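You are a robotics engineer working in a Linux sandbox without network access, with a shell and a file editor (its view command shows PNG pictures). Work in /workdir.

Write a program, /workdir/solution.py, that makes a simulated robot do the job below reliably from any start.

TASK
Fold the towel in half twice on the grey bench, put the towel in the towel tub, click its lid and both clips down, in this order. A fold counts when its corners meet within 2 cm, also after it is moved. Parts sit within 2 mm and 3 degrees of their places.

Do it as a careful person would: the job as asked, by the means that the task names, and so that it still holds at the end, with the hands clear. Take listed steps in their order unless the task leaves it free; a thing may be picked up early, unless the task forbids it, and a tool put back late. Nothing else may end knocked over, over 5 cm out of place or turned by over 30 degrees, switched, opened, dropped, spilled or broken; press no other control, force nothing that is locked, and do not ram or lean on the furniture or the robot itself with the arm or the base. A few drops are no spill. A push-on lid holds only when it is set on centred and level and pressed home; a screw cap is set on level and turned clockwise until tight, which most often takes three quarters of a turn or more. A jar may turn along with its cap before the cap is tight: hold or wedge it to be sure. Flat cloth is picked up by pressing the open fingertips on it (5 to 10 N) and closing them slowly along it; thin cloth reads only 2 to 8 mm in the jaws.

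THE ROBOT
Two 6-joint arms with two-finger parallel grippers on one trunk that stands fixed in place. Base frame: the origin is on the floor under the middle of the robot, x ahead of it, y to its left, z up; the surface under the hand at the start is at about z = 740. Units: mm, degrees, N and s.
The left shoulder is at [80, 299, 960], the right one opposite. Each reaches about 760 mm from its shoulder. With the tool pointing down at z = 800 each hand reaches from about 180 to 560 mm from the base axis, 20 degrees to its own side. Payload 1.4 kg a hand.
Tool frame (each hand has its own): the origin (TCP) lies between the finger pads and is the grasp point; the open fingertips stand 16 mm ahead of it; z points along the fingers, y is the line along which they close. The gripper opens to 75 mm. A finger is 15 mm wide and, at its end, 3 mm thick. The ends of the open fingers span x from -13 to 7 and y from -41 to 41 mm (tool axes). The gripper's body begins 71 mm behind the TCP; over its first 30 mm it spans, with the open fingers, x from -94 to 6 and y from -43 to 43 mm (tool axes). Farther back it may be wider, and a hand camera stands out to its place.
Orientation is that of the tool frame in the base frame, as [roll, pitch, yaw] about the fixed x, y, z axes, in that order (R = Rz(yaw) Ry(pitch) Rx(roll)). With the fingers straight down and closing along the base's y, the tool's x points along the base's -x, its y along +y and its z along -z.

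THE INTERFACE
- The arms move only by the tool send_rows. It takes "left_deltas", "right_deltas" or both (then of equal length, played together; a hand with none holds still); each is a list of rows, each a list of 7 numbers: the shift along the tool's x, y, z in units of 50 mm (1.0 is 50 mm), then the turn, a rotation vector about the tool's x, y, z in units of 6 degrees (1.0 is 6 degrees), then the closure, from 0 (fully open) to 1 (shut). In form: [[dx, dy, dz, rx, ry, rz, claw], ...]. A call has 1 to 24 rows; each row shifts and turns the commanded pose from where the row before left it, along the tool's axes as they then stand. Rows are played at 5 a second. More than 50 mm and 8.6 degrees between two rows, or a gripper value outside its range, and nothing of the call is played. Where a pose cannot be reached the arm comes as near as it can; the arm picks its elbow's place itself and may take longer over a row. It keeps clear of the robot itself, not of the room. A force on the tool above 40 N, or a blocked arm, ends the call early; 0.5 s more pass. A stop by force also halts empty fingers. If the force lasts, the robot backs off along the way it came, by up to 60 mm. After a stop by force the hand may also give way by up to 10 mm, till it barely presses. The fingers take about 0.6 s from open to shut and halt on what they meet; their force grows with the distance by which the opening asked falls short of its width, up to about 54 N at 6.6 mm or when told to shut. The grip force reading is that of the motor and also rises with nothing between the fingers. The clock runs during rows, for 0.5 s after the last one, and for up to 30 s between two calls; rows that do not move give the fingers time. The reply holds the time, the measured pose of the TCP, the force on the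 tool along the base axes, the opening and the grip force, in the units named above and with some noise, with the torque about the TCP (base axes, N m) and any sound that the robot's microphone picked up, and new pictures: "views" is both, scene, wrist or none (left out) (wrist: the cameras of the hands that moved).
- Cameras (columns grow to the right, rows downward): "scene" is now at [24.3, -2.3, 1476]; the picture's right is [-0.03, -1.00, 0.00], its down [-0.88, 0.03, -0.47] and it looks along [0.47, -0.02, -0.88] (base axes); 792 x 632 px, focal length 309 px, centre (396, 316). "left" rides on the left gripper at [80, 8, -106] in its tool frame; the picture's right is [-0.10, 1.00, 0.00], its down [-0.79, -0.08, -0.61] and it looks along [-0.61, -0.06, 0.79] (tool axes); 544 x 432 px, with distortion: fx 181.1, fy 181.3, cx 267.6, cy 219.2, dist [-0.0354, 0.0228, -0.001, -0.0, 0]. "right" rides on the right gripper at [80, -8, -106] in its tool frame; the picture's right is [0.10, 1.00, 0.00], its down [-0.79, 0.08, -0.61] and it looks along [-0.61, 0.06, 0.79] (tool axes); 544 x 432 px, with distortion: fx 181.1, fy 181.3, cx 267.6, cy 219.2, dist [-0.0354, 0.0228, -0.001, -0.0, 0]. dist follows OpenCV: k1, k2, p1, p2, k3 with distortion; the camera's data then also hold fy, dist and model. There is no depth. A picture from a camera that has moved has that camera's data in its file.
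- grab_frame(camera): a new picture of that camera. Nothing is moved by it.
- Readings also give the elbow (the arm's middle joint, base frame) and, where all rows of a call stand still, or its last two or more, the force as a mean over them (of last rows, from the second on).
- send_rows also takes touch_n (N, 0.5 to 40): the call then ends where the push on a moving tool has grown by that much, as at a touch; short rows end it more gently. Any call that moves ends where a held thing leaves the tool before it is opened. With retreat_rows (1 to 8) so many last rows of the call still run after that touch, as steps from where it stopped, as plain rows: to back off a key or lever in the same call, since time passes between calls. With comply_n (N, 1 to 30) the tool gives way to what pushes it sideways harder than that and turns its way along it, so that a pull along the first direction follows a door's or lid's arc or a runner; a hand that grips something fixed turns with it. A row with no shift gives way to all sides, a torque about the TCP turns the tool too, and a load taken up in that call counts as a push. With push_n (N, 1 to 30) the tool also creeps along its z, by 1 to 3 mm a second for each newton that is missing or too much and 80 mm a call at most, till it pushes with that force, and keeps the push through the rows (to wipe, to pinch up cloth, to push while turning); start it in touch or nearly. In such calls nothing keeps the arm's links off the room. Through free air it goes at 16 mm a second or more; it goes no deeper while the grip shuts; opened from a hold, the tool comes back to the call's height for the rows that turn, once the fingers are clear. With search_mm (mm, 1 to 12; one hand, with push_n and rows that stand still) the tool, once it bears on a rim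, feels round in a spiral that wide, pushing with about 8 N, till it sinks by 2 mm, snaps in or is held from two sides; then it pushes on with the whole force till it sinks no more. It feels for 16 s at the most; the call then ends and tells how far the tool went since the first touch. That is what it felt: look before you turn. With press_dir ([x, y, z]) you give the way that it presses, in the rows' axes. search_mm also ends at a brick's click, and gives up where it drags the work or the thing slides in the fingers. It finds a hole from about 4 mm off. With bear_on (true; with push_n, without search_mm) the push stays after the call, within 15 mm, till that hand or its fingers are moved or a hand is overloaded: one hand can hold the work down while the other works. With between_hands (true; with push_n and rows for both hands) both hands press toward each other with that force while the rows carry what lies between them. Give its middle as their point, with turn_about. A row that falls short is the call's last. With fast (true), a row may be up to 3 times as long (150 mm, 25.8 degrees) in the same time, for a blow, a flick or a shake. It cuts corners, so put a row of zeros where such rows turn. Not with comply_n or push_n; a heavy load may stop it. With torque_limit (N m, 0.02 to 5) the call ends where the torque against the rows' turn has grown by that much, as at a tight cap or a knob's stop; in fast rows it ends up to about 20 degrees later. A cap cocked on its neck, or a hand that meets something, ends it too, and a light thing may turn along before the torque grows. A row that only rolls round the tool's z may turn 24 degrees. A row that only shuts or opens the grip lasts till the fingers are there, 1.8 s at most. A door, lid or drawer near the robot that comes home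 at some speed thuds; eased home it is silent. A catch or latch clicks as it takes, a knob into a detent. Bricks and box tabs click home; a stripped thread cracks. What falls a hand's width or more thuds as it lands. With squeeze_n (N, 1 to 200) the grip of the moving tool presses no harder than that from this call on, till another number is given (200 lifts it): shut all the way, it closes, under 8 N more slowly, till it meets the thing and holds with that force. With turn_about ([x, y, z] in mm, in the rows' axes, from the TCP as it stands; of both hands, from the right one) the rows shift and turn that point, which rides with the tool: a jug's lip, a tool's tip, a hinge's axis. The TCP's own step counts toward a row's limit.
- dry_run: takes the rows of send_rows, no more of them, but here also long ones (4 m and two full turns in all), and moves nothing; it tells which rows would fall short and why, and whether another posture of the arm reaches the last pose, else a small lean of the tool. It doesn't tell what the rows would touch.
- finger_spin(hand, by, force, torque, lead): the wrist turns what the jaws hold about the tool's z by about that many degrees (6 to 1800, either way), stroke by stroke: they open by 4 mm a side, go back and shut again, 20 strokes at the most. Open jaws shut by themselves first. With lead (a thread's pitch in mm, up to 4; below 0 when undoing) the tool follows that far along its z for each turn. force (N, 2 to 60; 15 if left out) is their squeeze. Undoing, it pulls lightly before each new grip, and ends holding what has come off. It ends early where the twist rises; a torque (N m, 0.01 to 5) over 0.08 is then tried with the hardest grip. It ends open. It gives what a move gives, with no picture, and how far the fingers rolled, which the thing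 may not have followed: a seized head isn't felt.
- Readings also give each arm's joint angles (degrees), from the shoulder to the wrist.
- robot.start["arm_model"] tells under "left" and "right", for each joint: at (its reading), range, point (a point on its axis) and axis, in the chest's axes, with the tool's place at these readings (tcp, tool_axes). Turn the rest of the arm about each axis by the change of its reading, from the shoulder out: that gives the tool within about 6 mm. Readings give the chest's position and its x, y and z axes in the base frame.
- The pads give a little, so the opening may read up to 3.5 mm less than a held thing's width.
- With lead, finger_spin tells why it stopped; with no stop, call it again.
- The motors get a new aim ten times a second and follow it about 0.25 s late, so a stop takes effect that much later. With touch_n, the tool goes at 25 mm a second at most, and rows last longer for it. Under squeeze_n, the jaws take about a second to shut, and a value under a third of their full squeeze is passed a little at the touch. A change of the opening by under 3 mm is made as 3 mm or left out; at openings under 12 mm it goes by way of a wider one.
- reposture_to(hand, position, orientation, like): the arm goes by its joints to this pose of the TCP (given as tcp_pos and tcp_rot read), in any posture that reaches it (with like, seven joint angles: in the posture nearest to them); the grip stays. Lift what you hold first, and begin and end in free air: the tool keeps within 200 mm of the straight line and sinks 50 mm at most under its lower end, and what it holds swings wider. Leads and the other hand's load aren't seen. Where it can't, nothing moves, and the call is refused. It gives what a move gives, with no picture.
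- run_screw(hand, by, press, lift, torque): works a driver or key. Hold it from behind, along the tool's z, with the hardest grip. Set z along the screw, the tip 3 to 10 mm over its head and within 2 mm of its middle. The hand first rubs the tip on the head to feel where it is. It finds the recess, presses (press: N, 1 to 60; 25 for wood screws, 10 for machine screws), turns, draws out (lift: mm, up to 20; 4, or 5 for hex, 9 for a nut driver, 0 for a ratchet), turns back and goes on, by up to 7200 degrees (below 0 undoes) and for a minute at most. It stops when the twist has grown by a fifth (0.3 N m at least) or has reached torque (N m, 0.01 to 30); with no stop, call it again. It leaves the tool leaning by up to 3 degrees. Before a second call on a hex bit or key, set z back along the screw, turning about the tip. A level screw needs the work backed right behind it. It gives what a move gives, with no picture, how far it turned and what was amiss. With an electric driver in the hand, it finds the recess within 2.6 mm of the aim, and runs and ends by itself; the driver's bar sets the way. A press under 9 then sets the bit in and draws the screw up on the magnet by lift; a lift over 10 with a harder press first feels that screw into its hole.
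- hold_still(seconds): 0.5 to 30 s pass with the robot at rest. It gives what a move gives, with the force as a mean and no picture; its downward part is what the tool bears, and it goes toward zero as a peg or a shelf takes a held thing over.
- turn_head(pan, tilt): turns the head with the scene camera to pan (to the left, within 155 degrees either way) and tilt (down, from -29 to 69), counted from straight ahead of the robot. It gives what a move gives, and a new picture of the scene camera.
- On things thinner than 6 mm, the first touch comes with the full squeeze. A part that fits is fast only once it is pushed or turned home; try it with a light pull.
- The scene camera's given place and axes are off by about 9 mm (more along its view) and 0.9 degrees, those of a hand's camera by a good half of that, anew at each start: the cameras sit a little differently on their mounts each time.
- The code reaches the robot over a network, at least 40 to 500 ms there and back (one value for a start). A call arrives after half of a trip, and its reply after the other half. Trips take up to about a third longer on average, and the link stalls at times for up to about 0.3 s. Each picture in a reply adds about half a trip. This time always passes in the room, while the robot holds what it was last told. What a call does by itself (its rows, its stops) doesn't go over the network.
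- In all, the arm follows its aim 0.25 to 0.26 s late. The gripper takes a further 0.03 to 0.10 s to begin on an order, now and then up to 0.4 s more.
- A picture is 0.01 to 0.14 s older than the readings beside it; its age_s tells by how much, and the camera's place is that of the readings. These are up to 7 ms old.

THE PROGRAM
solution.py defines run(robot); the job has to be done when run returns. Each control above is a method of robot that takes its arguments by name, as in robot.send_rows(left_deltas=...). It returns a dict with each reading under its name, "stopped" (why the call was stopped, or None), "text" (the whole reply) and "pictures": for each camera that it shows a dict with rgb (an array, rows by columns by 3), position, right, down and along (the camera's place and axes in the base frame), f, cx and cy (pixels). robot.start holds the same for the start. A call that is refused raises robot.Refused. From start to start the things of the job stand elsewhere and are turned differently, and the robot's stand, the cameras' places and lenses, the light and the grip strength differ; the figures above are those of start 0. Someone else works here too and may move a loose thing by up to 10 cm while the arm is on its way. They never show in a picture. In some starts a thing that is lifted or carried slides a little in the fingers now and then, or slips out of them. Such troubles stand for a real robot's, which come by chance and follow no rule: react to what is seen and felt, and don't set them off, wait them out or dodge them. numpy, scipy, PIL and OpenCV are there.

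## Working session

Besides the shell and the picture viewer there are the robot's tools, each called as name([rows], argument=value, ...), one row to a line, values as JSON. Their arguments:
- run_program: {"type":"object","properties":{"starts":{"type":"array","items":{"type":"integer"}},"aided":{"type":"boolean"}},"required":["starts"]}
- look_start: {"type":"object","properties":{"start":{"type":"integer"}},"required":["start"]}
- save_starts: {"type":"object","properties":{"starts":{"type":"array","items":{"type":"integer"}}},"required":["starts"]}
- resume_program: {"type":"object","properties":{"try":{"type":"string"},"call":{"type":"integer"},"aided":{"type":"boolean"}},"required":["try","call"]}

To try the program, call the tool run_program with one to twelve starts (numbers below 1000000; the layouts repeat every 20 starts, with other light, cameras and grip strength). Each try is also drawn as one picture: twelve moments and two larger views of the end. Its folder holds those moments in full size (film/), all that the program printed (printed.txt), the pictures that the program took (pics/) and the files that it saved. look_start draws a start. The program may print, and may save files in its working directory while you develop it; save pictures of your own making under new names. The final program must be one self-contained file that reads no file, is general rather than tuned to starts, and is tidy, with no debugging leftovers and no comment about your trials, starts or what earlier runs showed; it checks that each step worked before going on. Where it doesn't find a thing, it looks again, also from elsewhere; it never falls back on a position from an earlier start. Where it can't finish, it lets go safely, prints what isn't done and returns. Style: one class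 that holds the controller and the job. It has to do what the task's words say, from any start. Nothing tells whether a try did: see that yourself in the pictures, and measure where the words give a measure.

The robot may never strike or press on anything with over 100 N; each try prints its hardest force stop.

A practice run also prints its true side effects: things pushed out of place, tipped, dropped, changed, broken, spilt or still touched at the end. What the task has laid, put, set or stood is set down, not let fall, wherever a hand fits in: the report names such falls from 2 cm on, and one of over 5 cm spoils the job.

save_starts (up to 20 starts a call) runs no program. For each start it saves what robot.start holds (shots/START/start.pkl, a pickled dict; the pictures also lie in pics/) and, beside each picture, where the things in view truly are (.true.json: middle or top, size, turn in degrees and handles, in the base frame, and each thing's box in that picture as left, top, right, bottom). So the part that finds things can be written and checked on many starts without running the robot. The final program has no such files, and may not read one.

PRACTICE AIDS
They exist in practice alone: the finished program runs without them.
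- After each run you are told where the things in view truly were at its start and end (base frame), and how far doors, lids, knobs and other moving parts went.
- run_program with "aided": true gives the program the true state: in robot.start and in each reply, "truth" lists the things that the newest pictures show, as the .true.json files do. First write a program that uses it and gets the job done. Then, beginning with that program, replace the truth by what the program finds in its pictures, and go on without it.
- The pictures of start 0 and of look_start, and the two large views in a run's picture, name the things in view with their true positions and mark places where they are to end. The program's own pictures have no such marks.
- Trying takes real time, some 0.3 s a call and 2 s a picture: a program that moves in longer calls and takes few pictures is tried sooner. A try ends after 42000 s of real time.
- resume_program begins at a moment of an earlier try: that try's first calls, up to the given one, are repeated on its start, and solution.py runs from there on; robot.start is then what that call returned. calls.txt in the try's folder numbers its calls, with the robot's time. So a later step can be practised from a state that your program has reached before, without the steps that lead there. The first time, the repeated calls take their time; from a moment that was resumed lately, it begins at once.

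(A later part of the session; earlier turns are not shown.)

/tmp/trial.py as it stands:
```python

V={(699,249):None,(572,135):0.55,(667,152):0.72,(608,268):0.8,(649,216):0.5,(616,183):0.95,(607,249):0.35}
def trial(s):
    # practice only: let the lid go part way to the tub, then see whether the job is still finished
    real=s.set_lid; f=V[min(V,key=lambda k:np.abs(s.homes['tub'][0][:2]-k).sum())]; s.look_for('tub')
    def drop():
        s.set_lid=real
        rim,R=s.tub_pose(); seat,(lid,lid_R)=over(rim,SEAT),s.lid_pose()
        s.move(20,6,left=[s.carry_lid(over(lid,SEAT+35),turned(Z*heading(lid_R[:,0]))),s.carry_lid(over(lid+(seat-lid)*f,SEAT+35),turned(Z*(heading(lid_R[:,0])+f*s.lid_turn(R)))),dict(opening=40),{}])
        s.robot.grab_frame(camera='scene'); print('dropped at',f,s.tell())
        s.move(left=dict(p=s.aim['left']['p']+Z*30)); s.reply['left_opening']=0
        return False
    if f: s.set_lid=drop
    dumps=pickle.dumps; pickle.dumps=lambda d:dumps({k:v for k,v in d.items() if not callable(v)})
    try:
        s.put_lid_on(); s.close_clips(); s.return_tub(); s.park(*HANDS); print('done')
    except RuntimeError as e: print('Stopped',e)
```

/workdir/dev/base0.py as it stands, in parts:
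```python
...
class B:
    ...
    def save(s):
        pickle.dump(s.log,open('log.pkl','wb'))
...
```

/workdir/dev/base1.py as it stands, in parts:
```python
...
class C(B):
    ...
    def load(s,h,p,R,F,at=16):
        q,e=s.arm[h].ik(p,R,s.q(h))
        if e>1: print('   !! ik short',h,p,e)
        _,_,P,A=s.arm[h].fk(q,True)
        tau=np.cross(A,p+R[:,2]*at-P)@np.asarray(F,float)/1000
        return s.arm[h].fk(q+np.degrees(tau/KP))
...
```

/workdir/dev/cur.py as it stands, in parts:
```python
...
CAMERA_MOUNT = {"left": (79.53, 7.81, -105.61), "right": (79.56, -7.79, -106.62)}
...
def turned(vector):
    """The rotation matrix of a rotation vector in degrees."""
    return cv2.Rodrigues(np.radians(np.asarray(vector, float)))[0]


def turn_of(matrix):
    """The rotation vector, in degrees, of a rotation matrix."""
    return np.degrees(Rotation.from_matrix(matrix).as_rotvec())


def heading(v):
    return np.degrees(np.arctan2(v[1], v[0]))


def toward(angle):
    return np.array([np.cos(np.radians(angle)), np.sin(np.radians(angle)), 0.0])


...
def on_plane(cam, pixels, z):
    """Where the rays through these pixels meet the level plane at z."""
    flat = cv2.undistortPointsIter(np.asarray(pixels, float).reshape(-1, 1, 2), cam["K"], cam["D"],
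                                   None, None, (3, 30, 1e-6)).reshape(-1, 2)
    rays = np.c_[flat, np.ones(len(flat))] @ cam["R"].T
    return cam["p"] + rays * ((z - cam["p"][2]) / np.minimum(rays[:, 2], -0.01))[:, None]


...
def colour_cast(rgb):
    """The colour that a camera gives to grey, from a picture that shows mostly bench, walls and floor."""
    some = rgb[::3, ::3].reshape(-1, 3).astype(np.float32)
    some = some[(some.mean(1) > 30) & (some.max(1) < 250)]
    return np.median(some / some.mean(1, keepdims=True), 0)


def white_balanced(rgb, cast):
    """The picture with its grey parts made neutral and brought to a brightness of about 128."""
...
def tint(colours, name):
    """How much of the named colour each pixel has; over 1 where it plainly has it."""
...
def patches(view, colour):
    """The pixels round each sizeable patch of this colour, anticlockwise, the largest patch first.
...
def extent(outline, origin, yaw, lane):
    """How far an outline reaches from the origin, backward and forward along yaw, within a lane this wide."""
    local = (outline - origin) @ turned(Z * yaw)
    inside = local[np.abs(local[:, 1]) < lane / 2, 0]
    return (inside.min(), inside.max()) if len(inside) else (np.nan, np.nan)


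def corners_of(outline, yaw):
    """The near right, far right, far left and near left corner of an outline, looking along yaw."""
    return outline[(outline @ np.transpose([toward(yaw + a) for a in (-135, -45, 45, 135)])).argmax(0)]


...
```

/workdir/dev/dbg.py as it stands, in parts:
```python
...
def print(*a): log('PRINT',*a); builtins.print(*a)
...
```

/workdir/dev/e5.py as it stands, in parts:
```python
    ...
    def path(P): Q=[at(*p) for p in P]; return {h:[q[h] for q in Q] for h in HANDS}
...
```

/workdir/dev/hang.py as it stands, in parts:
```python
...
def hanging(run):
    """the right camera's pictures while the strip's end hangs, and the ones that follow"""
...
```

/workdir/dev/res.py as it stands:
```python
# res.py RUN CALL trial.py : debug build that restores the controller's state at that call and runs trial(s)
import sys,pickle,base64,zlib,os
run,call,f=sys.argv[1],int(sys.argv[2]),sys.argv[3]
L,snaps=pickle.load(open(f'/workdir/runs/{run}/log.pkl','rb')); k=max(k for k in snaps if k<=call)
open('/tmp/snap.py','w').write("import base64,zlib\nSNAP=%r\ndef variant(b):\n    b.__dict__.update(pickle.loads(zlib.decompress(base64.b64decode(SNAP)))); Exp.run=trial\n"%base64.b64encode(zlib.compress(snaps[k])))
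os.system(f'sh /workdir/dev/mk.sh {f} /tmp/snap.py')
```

View /workdir/pics/z.png

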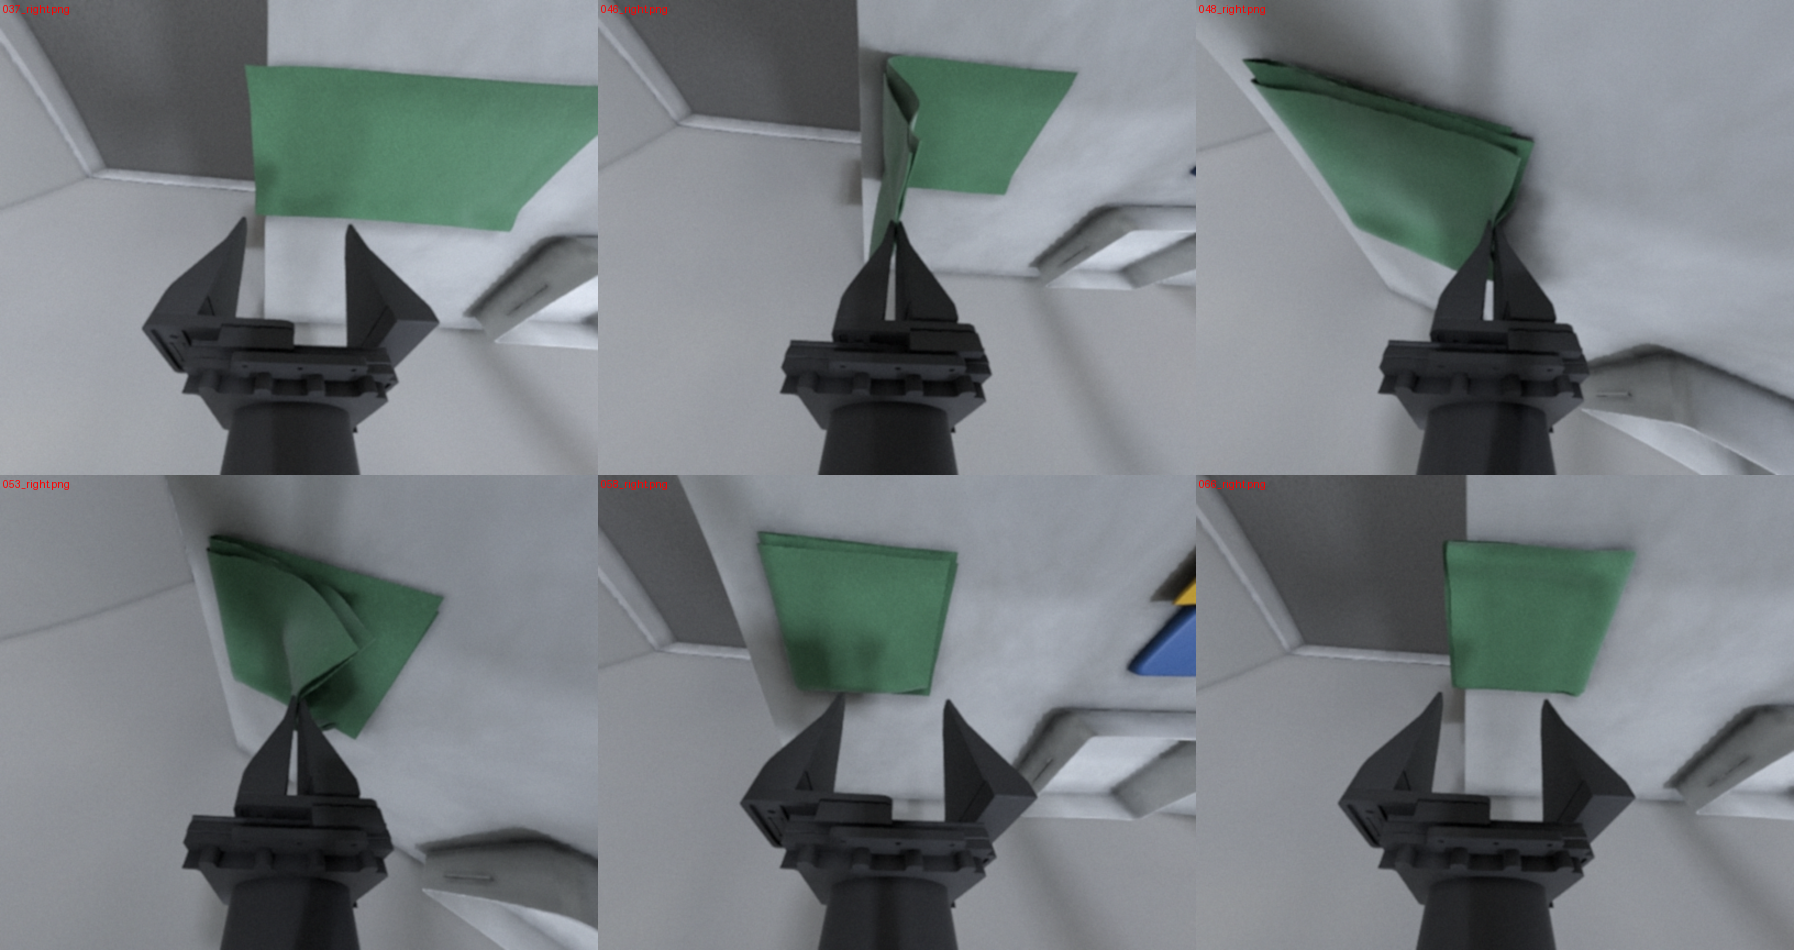

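View /workdir/runs/095_start5012/film/04_99s.png

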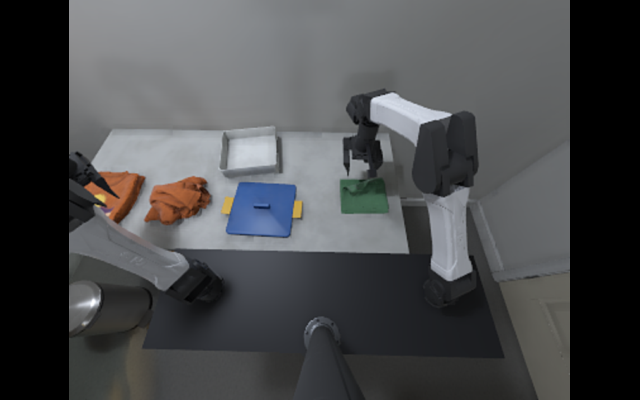

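```bash
cd /workdir; cat > dev/pinches.py <<'E'
import sys,glob,json,os,numpy as np
from hang import hanging
from PIL import Image,ImageDraw
def last_pinch(run,hand):
    h=hanging(run)
    if not h: return None
    n=int(os.path.basename(h[0])[:3])
    fs=[f for f in sorted(glob.glob(run+f'/pics/*_{hand}.png')) if int(os.path.basename(f)[:3])<n]
    fs=[f for f in fs if json.load(open(f[:-4]+'.json'))['position'][2]<740+145]
    return fs[-1] if fs else None
if __name__=='__main__':
    hand=sys.argv[1]; box=tuple(map(int,sys.argv[2].split(','))); sc=float(sys.argv[3]); cols=int(sys.argv[4])
    ims=[]
    for b in sys.argv[5:]:
        for run in sorted(glob.glob(f'/workdir/runs/{b}*')):
            f=last_pinch(run,hand)
            if not f: print('none',run); continue
            im=Image.open(f).convert('RGB').crop(box)
            a=np.float32(im); a=np.clip(a*(110/np.percentile(a[...,1],80)),0,255); im=Image.fromarray(np.uint8(255*(a/255)**0.7))
            im=im.resize((int(im.width*sc),int(im.height*sc)),Image.BICUBIC)
            ImageDraw.Draw(im).text((2,2),os.path.basename(run).replace('_start','/')+' '+os.path.basename(f)[:3],fill='red'); ims.append(im)
    w,h=ims[0].size; W=Image.new('RGB',(w*cols,h*((len(ims)+cols-1)//cols)))
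    for i,im in enumerate(ims): W.paste(im,(i%cols*w,i//cols*h))
    W.save('/workdir/pics/z.png'); print(len(ims),W.size)
E
cd dev; python3 pinches.py right 220,140,330,270 2.1 8 093 094 095; cat dbg.py | head -80; cat v1.py
```

```text
32 (1848, 1092)


import pickle,time,builtins,traceback,sys
np.set_printoptions(precision=1,suppress=True,linewidth=200)
def log(*a):
    with open('log.txt','a') as f: builtins.print(*a,file=f)
def print(*a): log('PRINT',*a); builtins.print(*a)
def short(v):
    if isinstance(v,dict): return v.get('name') or '{'+' '.join(k+':'+short(x) for k,x in v.items())+'}'
    if isinstance(v,(tuple,list)): return '('+' '.join(map(short,v))+')'
    if isinstance(v,np.ndarray): return short(v.tolist()) if v.size<13 else 'arr'
    if isinstance(v,(float,np.floating)): return '%.2f'%v if abs(v)<1 else '%.1f'%v if abs(v)<30 else '%.0f'%v
    return str(v)
class Rec:
    def __init__(s,r): s.r=r; s.start=dict(r.start); s.start.setdefault('arm_model',ARM0); s.Refused=r.Refused; s.log=[('start',{},s.start)]; s.truth={}; s.note(s.start)
    def note(s,r):
        for x in r.get('truth') or []: s.truth[x['name']]=x
    def __getattr__(s,n):
        def f(**k):
            r=getattr(s.r,n)(**k); s.log.append((n,k,r)); s.note(r)
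            e=[l[:150].replace('; the commanded pose is now the measured one','').replace(', approached as far as the arm can','') for l in r['text'].split('\n') if not l.startswith(('left_','right_','chest','t:','head','stops so')) and 'joints allow' not in l]
            if any(e) and n!='grab_frame': log('   >>',len(s.log)-1,e)
            return r
        return f
class Exp(TowelPacker):
    EXTRA={}
    def __init__(s,robot):
        super().__init__(Rec(robot)); s.t0=time.time(); s.snaps={}; s.last={}
    def tell(s):
        T=s.robot.truth; o={}
        if 'towel' in T:
            c=np.array(T['towel']['own_corners']); d=lambda i,j:int(np.linalg.norm(c[i]-c[j]))
            o['tw']='d %d %d %d %d x%d c0%s c3%s top %d'%(d(0,1),d(3,2),d(0,3),d(1,2),max(d(0,2),d(1,3)),short(c[0]),short(c[3]),T['towel']['top_z'])
        if 'towel tub' in T: t=T['towel tub']; o['tub']='tub'+short(t['centre']+[t['yaw'],t['tilt']])
        if all(k in T for k in('towel tub','blue tub lid','left tub clip','right tub clip')):
            l,a,c=[T[k] for k in('blue tub lid','left tub clip','right tub clip')]; m=(np.array(a['pivot'])+c['pivot'])/2; r=m-[*t['centre'][:2],799]
            o['lid']=('lid-tub'+short([*r,wrapped(l['yaw']-t['yaw'],180),l['tilt']]) if np.linalg.norm(r)<60 else 'lid'+short([*m,l['yaw'],l['tilt']]))+' clips %.0f %.0f'%(a['now'],c['now'])
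        out=[v for k,v in o.items() if s.last.get(k)!=v]; s.last=o; return ' '.join(out)
    def move(s,*a,**k):
        r=super().move(*a,**k); f=sys._getframe(1); hs=[h for h in HANDS if h in k]
        while f.f_code.co_name in('travel','g','carry_hems'): f=f.f_back
        name=f.f_code.co_name
        for c in s.EXTRA.get(name,()): s.robot.grab_frame(camera=c)
        s.snaps[len(s.robot.log)-1]=pickle.dumps({k:v for k,v in s.__dict__.items() if k not in('robot','reply','snaps','tracing','t0','last')})
        log('#%d t%.0f r%.0f %s'%(len(s.robot.log)-1,s.reply['t'],time.time()-s.t0,name),'' if r else 'LOST',*['%s%s e%.0f o%.1f'%(h[0],short(s.pose(h)[0]-Z*740),np.linalg.norm(s.pose(h)[0]-s.aim[h]['p']),s.opening(h)) for h in hs],'|',s.tell())
        return r
def wrap(n,show):
    def g(s,*a,**k):
        r=getattr(TowelPacker,n)(s,*a,**k); log('   ',n,show(s,a,r)); return r
    setattr(Exp,n,g)
wrap('refine',lambda s,a,r:short((a[0],a[1],r))+''.join(short(s.state[s.slots[t]]) for t in a[1] if t!='towel'))
wrap('see_pinch',lambda s,a,r:short((a[0],r,s.opening(a[0]))))
wrap('see_side',lambda s,a,r:short((a[0],np.linalg.norm(r[0]-r[1]))))
wrap('find_bench_end',lambda s,a,r:short(s.bench))
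wrap('see_folded',lambda s,a,r:short(s.hems))
_box=box_round
def box_round(o):
    r=_box(o); log('    box',short(r)); return r
wrap('take_hems',lambda s,a,r:short(r))
wrap('take_packet',lambda s,a,r:short((s.drape,s.hem_tilt)))
def run(robot):
    b=Exp(robot)
    try:
        variant(b); b.run()
        if b.robot.truth: b.robot.grab_frame(camera='scene'); b.last={}; log('END',b.tell())
    except Exception as e: log(traceback.format_exc()); print('CRASH',repr(e)[:200])
    finally: b.save()
Exp.save=lambda s:pickle.dump((s.robot.log,s.snaps),open('log.pkl','wb'))
def variant(b):
    Exp.EXTRA={'lay_packet':['right'],'second_fold':['right']}
    if STOP: Exp.put_lid_on=Exp.close_clips=Exp.return_tub=lambda s:0
STOP=0
```

View /workdir/pics/z.png

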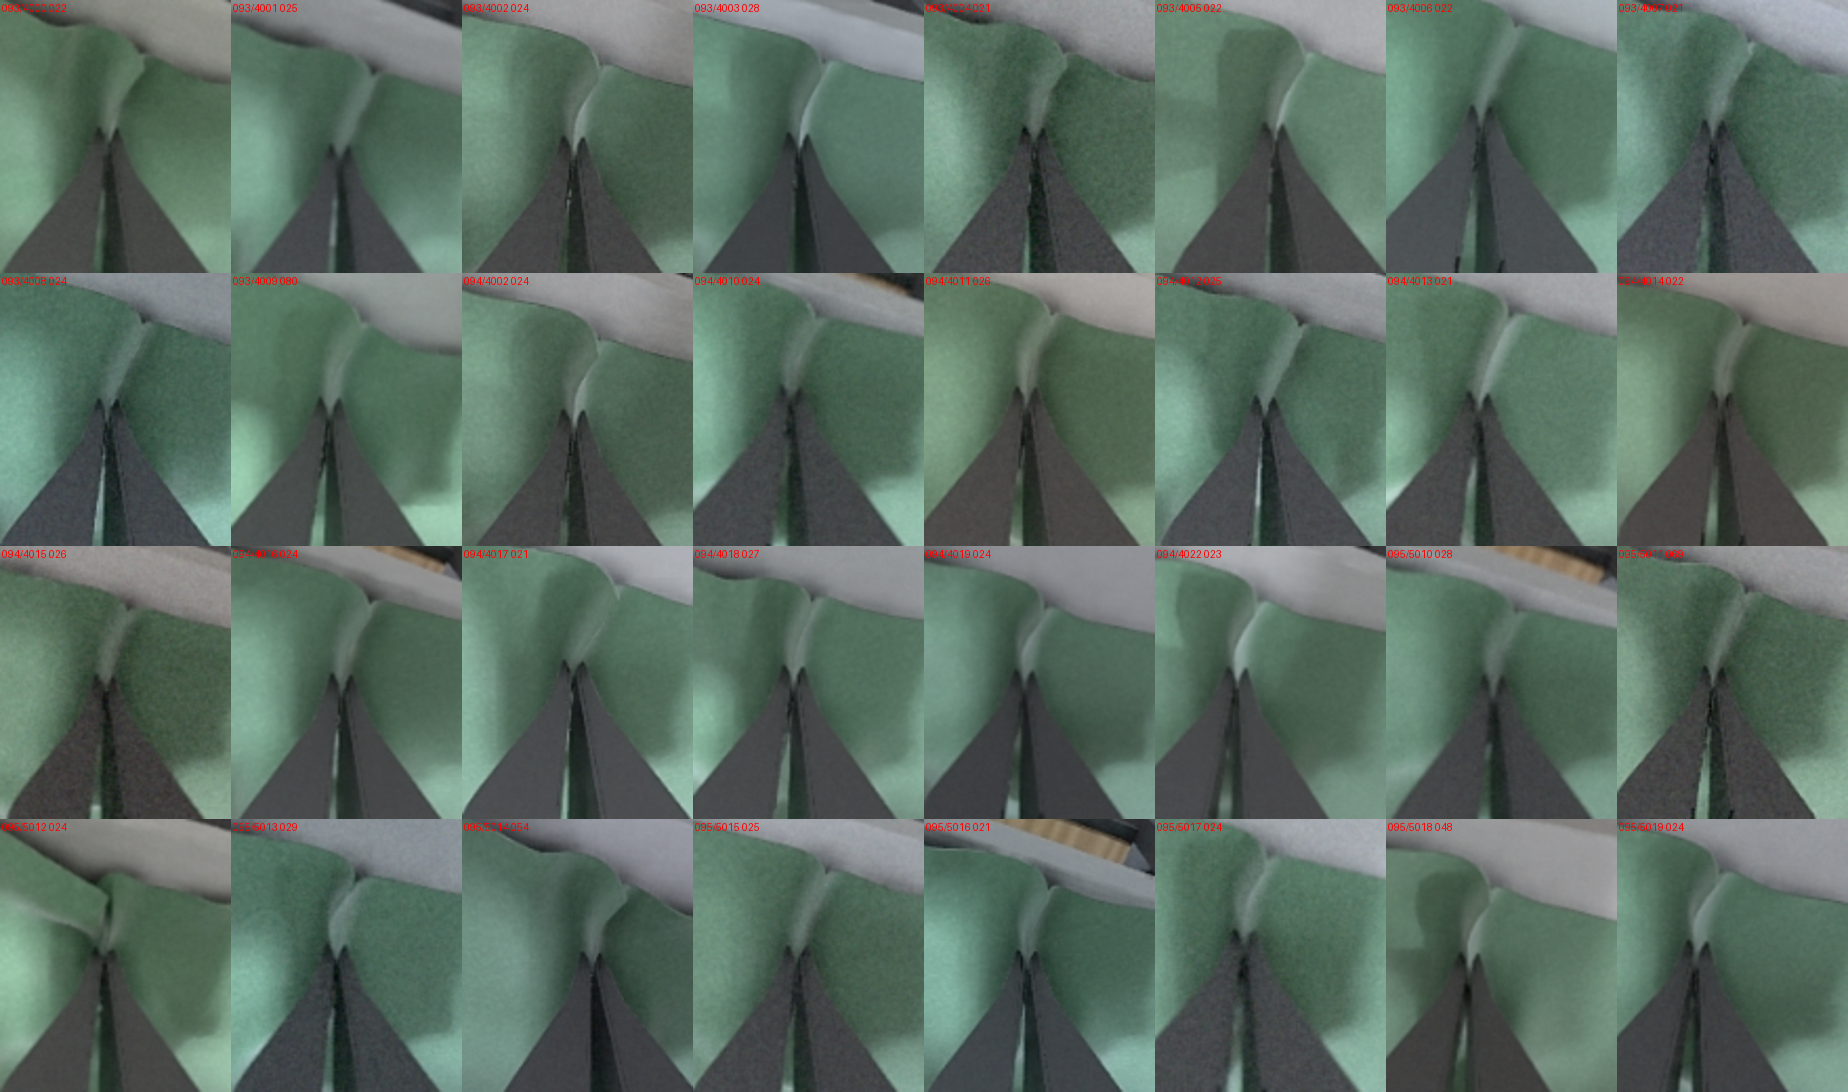

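```bash
cd /workdir/dev; cat off.py; cat res2.py; cat t_x1.py; grep -h "see_pinch" ../runs/094_start4012/log.txt; ls ../runs/*/log.pkl | cut -d/ -f3 | cut -d_ -f1 | uniq -c | tr '\n' ' '
```

```text
import pickle,numpy as np,sys,importlib.util
np.set_printoptions(precision=1,suppress=True,linewidth=200)
def load(path):
    sp=importlib.util.spec_from_file_location('sol',path); S=importlib.util.module_from_spec(sp); sp.loader.exec_module(S); return S
class Run:
    def __init__(s,S,d):
        s.L,s.snaps=pickle.load(open(f'/workdir/runs/{d}/log.pkl','rb')); s.start=s.L[0][2]; s.Refused=Exception; s.b=S.TowelPacker(s)
    def at(s,i):
        s.b.reply=next(r for n,_,r in s.L[i::-1] if n!='grab_frame')
    def view(s,i,name=None):
        s.at(i); P=s.L[i][2]['pictures']; name=name or list(P)[0]; return s.b.view(name,P[name])
    def truth(s,i,name):
        return next(x for _,_,r in s.L[i::-1] for x in r.get('truth') or [] if x['name']==name and 'centre' in x)
    def corners(s,i): return np.array(s.truth(i,'towel')['own_corners'])
# res2.py trial.py 'dict(...)' RUN:CALL ... : like res.py for several moments, told apart by the robot's time
import sys,pickle,base64,zlib,os
S={}
for a in sys.argv[3:]:
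    run,call=a.split(':'); call=int(call); b,s=run.split('/')
    L,snaps=pickle.load(open(f'/workdir/runs/{b}_start{s}/log.pkl','rb')); k=max(k for k in snaps if k<=call+(L[call+1][0]=="grab_frame"))
    S[(L[call][2]['t'],*L[call][2]['right_tcp_pos'])]=base64.b64encode(zlib.compress(snaps[k])); print(a,k)
open('/tmp/trial.py','w').write('\nV=%s\n'%sys.argv[2]+open(sys.argv[1]).read())
open('/tmp/snap.py','w').write("import base64,zlib\nSNAP=%r\ndef variant(b):\n    now=np.r_[b.robot.start['t'],b.robot.start['right_tcp_pos']]\n    b.__dict__.update(pickle.loads(zlib.decompress(base64.b64decode(SNAP[min(SNAP,key=lambda k:np.abs(now-k).sum())])))); Exp.run=trial\n"%S)
os.system('sh /workdir/dev/mk.sh /tmp/trial.py /tmp/snap.py')
def trial(s):
    # practice only: let the lid go part way to the tub, then see whether the job is still finished
    real=s.set_lid; f=V[min(V,key=lambda k:np.abs(s.homes['tub'][0][:2]-k).sum())]; s.look_for('tub')
    def drop():
        s.set_lid=real
        rim,R=s.tub_pose(); seat,(lid,lid_R)=over(rim,SEAT),s.lid_pose()
        s.move(20,6,left=[s.carry_lid(over(lid,SEAT+35),turned(Z*heading(lid_R[:,0]))),s.carry_lid(over(lid+(seat-lid)*f,SEAT+35),turned(Z*(heading(lid_R[:,0])+f*s.lid_turn(R)))),dict(opening=40),{}])
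        s.robot.grab_frame(camera='scene'); print('dropped at',f,s.tell())
        s.move(left=dict(p=s.aim['left']['p']+Z*30)); s.reply['left_opening']=0
        return False
    if f: s.set_lid=drop
    dumps=pickle.dumps; pickle.dumps=lambda d:dumps({k:v for k,v in d.items() if not callable(v)})
    try:
        s.put_lid_on(); s.close_clips(); s.return_tub(); s.park(*HANDS); print('done')
    except RuntimeError as e: print('Stopped',e)
    see_pinch (left (299 0.31 4.1) 39)
    see_pinch (right (294 2.7 2.5) 39)
    see_pinch (right (294 -0.16 2.4) 39)
    see_pinch (left (262 -0.22 9.0) 2.0)
    see_pinch (right (261 -0.48 5.2) 2.0)
      1 003       3 004       6 005       4 006       6 008       1 009      12 010       8 011      12 012       2 013       8 015       5 016       1 017       4 018       1 020       1 021       1 022       1 023       1 024       1 025       8 026      12 027       5 028       7 029       1 031       5 032       1 033       6 034       6 035       1 036       1 037       1 038       1 039       1 040       1 041       3 042       1 043       1 044       1 045       1 046      11 047      12 048       1 049       1 050       1 051      12 052      12 053       8 054       1 055       1 056       1 057       1 058       1 059       1 060       1 061       1 062       1 063       1 064       1 065       1 066       1 067       1 068       1 069       1 070       1 071       1 072       1 073      12 074       1 075       1 076      12 077      12 078       2 080      12 088       1 089       1 090       1 091       1 092      12 094 
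```

```bash
cd /workdir/dev; cat core.py job.py > cur.py; cat > prof.py <<'E'
import sys,glob,json,os,numpy as np,cv2
from PIL import Image
import cur as S
from pinches import last_pinch
MR={'left':np.array([[-0.10,1,0],[-0.79,-0.08,-0.61],[-0.61,-0.06,0.79]]).T,'right':np.array([[0.10,1,0],[-0.79,0.08,-0.61],[-0.61,0.06,0.79]]).T}
def cam_of(f,hand):
    j=json.load(open(f[:-4]+'.json')); rgb=np.array(Image.open(f).convert('RGB'))
    cast=S.colour_cast(np.array(Image.open(os.path.dirname(f)+f'/000_{hand}.png').convert('RGB')))
    R=S.turned(S.turn_of(np.array([j['right'],j['down'],j['along']]).T))
    cam=dict(name=hand,K=np.array([[j['f'],0,j['cx']],[0,j['fy'],j['cy']],[0,0,1]]),D=np.array(j['dist'],float),R=R,p=np.array(j['position']),image=S.white_balanced(rgb,cast))
    T=R@S.turned(S.turn_of(MR[hand])).T
    tip=cam['p']-T@(np.array(S.CAMERA_MOUNT[hand])-16*S.Z)
    return cam,tip,T
def profile(f,hand):
    cam,tip,T=cam_of(f,hand)
    outline=np.concatenate([S.on_plane(cam,p,tip[2]-1) for p in S.patches(cam,'green')])
    corners=S.corners_of(outline,S.heading(T[:,0]))[1:3]
    along=S.heading(corners[0]-corners[1]); out=S.toward(along+90)
    ts=np.arange(-120,121,2)
    hem=np.array([tip+S.toward(along)*t+out*S.extent(outline,tip+S.toward(along)*t,along+90,4)[1] for t in ts])
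    return ts,(corners.mean(0)-hem)@out,(corners.mean(0)-tip)@out,np.linalg.norm(corners[0]-corners[1])
if __name__=='__main__':
    import matplotlib; matplotlib.use('Agg'); import matplotlib.pyplot as P
    fig,ax=P.subplots(2,1,figsize=(12,9))
    for a,hand in zip(ax,('right','left')):
        rows=[]
        for b in sys.argv[1:]:
            for run in sorted(glob.glob(f'/workdir/runs/{b}*')):
                f=last_pinch(run,hand)
                if not f: continue
                ts,d,ins,L=profile(f,hand); bad='5012' in run
                a.plot(ts,d,'r' if bad else 'k',lw=2 if bad else .4)
                rows.append((np.nanmax(d[abs(ts)<=20]),np.nanmean(d[abs(ts)<=50]),ins,L,run[-13:]))
        a.set_ylim(-12,25); a.set_title(hand); a.grid()
        print(hand,len(rows)); [print('%.1f %.1f %.0f %.0f %s'%r) for r in sorted(rows)[::-1][:10]]
    P.savefig('/workdir/pics/z.png',dpi=90)
E
python3 prof.py 076 077 078 079 088 093 094 095
```

```text
Traceback (most recent call last):
  File "/workdir/dev/prof.py", line 23, in <module>
    import matplotlib; matplotlib.use('Agg'); import matplotlib.pyplot as P
    ^^^^^^^^^^^^^^^^^
ModuleNotFoundError: No module named 'matplotlib'
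```

View /workdir/pics/z.png

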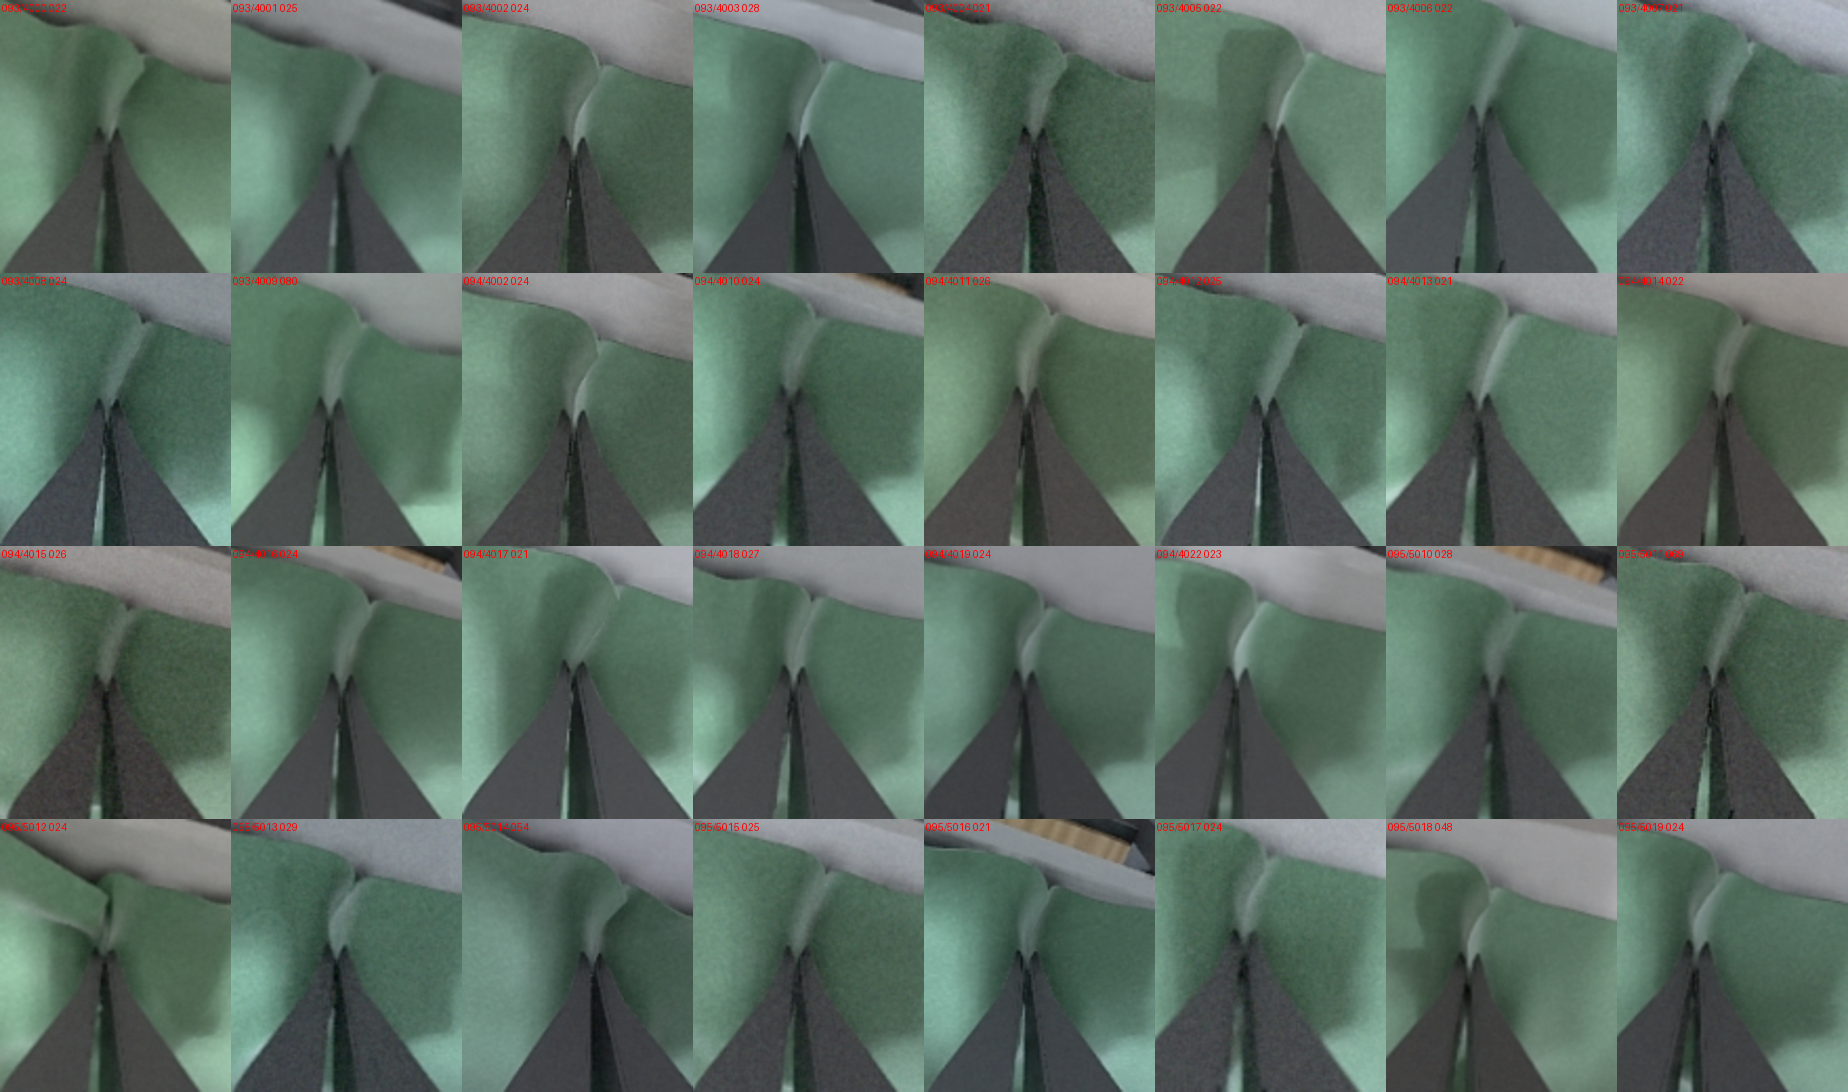

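```bash
cd /workdir/dev; python3 - <<'E'
s=open('prof.py').read()
s=s[:s.index("if __name__")]+'''if __name__=='__main__':
    im=np.full((760,1000,3),255,np.uint8)
    for k,hand in enumerate(('right','left')):
        rows=[]
        xy=lambda t,d:np.int32(np.c_[500+4*t,k*380+260-10*d])
        for d in range(-10,26,5): cv2.polylines(im,[xy(np.array([-120,120]),np.array([d,d]))],0,(200,200,200) if d else (0,160,0))
        for b in sys.argv[1:]:
            for run in sorted(glob.glob(f'/workdir/runs/{b}*')):
                f=last_pinch(run,hand)
                if not f: continue
                ts,d,ins,L=profile(f,hand); bad='5012' in run; ok=np.isfinite(d)&(abs(d)<26)
                cv2.polylines(im,[xy(ts[ok],d[ok])],0,(0,0,255) if bad else (60,60,60),3 if bad else 1,cv2.LINE_AA)
                rows.append((np.nanmax(d[abs(ts)<=20]),np.nanmean(d[abs(ts)<=50]),ins,L,run[-13:]))
        print(hand,len(rows)); [print('%.1f %.1f %.0f %.0f %s'%r) for r in sorted(rows)[::-1][:10]]
    cv2.imwrite('/workdir/pics/z.png',im)
'''
open('prof.py','w').write(s)
E
python3 prof.py 076 077 078 079 088 093 094 095
```

```text
right 75
14.8 9.4 43 247 095_start5012
10.1 4.4 38 247 /077_start313
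9.3 4.0 34 244 079_start2006
9.2 5.5 40 262 095_start5019
9.0 4.1 41 279 093_start4009
8.9 6.1 40 293 093_start4002
8.8 6.1 42 258 093_start4000
8.7 5.6 39 256 094_start4022
8.5 5.2 39 241 094_start4019
8.3 5.6 43 270 /077_start307
left 75
14.7 7.4 44 269 088_start3135
14.7 5.5 30 248 /077_start301
14.6 -1.0 43 261 095_start5017
14.6 6.6 52 258 094_start4014
14.2 6.3 32 247 /078_start334
13.8 7.8 38 238 088_start2003
13.6 8.4 28 269 095_start5019
13.0 7.7 38 256 8_start503063
12.4 8.1 45 266 094_start4011
11.1 7.2 44 256 /078_start330
```

View /workdir/pics/z.png

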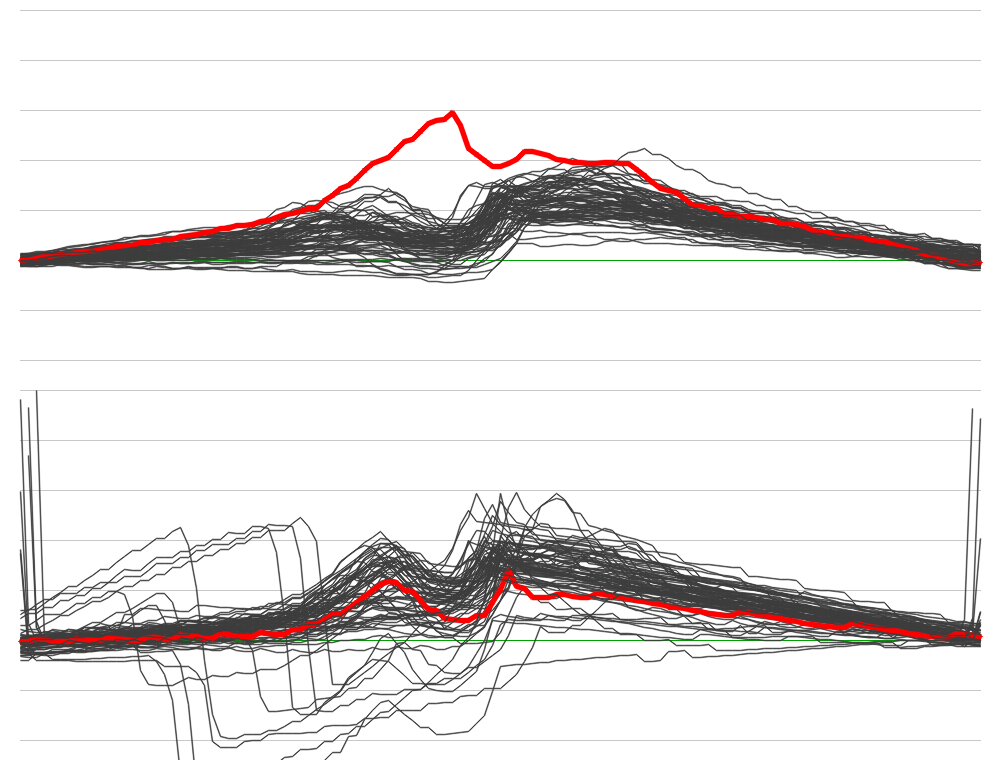

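```bash
cd /workdir/dev; cat > prof2.py <<'E'
import sys,glob,json,os,numpy as np,cv2,pickle
from PIL import Image,ImageDraw
import cur as S
from prof import cam_of,profile
from hang import hanging
rows=[]
for b in sys.argv[1:]:
    for run in sorted(glob.glob(f'/workdir/runs/{b}*')):
        h=hanging(run); n=int(os.path.basename(h[0])[:3]) if h else 999
        for hand in('right','left'):
            fs=[f for f in sorted(glob.glob(run+f'/pics/*_{hand}.png')) if int(os.path.basename(f)[:3])<n and json.load(open(f[:-4]+'.json'))['position'][2]<740+145]
            for f in fs:
                cam,tip,T=cam_of(f,hand)
                if T[2,2]>-0.9: continue
                a=cam['image'][235:290,245:305]
                if (S.tint(a,'green')>0.55).mean()>0.5: continue
                try: ts,d,ins,L=profile(f,hand)
                except Exception as e: continue
                rows.append(dict(f=f,hand=hand,d=d,ins=ins,L=L,last=f==fs[-1]))
pickle.dump(rows,open('/tmp/prof.pkl','wb')); print(len(rows))
E
python3 prof2.py 074 076 077 078 079 080 088 093 094 095
cat > prof3.py <<'E'
import pickle,numpy as np,os
from PIL import Image,ImageDraw
R=pickle.load(open('/tmp/prof.pkl','rb')); ts=np.arange(-120,121,2)
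for r in R:
    d=r['d']; r['max']=np.nanmax(d[abs(ts)<=20]); r['min']=np.nanmin(d[abs(ts)<=20]); r['mean']=np.nanmean(d[abs(ts)<=20]); r['m2']=np.nanmean(d[(ts>=-20)&(ts<=0)])
R=[r for r in R if np.isfinite(r['mean'])]
R.sort(key=lambda r:-r['mean']); ims=[]
print(len(R),np.percentile([r['mean'] for r in R if r['hand']=='left'],[10,50,80,90]),np.percentile([r['mean'] for r in R if r['hand']=='right'],[10,50,80,90]))
for r in R[:40]:
    im=Image.open(r['f']).convert('RGB').crop((215,135,335,245)); a=np.float32(im); a=np.clip(a*(110/np.percentile(a[...,1],80)),0,255); im=Image.fromarray(np.uint8(255*(a/255)**0.7)).resize((228,209),Image.BICUBIC)
    p=r['f'].split('/'); ImageDraw.Draw(im).text((2,2),p[3].replace('_start','/')+' '+p[-1][:5]+(' KEPT' if r['last'] else '')+'\nmean %.1f max %.1f min %.1f m2 %.1f'%(r['mean'],r['max'],r['min'],r['m2']),fill='red'); ims.append(im)
w,h=ims[0].size; W=Image.new('RGB',(w*8,h*5))
for i,im in enumerate(ims): W.paste(im,(i%8*w,i//8*h))
W.save('/workdir/pics/z.png')
E
python3 prof3.py
```

```text
Traceback (most recent call last):
  File "/workdir/dev/prof2.py", line 13, in <module>
    cam,tip,T=cam_of(f,hand)
              ~~~~~~^^^^^^^^
  File "/workdir/dev/prof.py", line 8, in cam_of
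    cast=S.colour_cast(np.array(Image.open(os.path.dirname(f)+f'/000_{hand}.png').convert('RGB')))
                                ~~~~~~~~~~^^^^^^^^^^^^^^^^^^^^^^^^^^^^^^^^^^^^^^^
FileNotFoundError: [Errno 2] No such file or directory: '/workdir/runs/076_start253/pics/000_right.png'
Traceback (most recent call last):
  File "/workdir/dev/prof3.py", line 3, in <module>
    R=pickle.load(open('/tmp/prof.pkl','rb')); ts=np.arange(-120,121,2)
                  ~~~~^^^^^^^^^^^^^^^^^^^^^^
FileNotFoundError: [Errno 2] No such file or directory: '/tmp/prof.pkl'
```

View /workdir/pics/z.png

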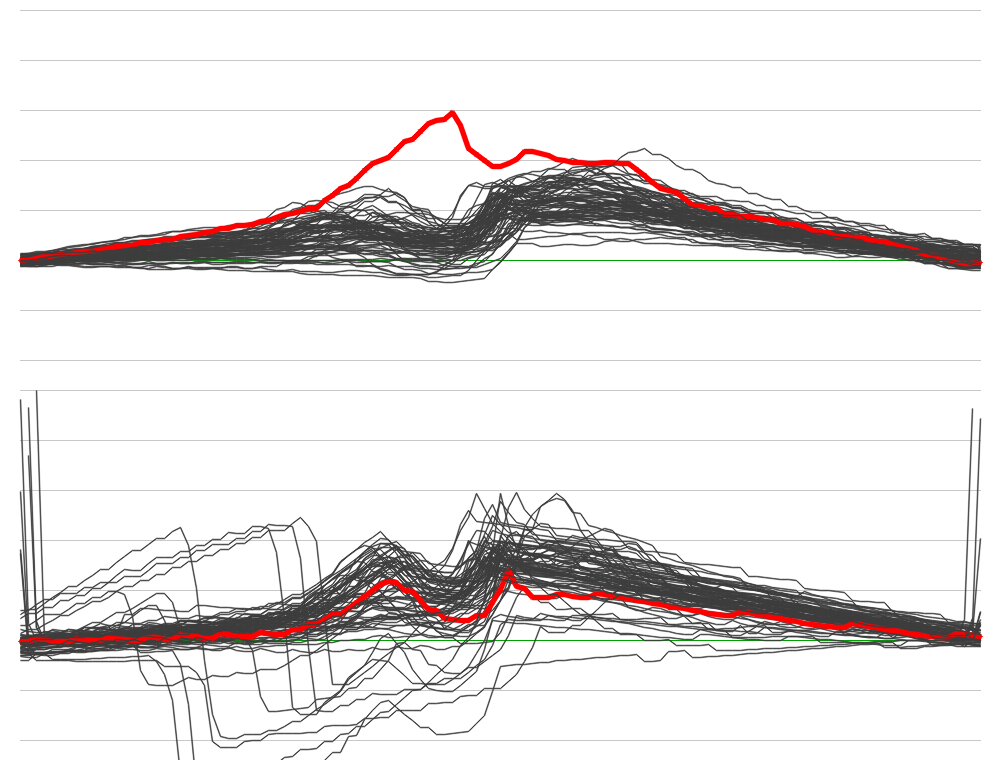

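```bash
cd /workdir/dev; sed -i "s|        h=hanging(run); n=|        if not os.path.exists(run+'/pics/000_right.png'): continue\n        h=hanging(run); n=|" prof2.py; python3 prof2.py 074 076 077 078 079 080 088 093 094 095 && python3 prof3.py
```

```text
245
245 [-0.05867642  6.51926628 10.10033893 15.80772881] [1.48451042 3.95019195 5.01746816 5.68203281]
```

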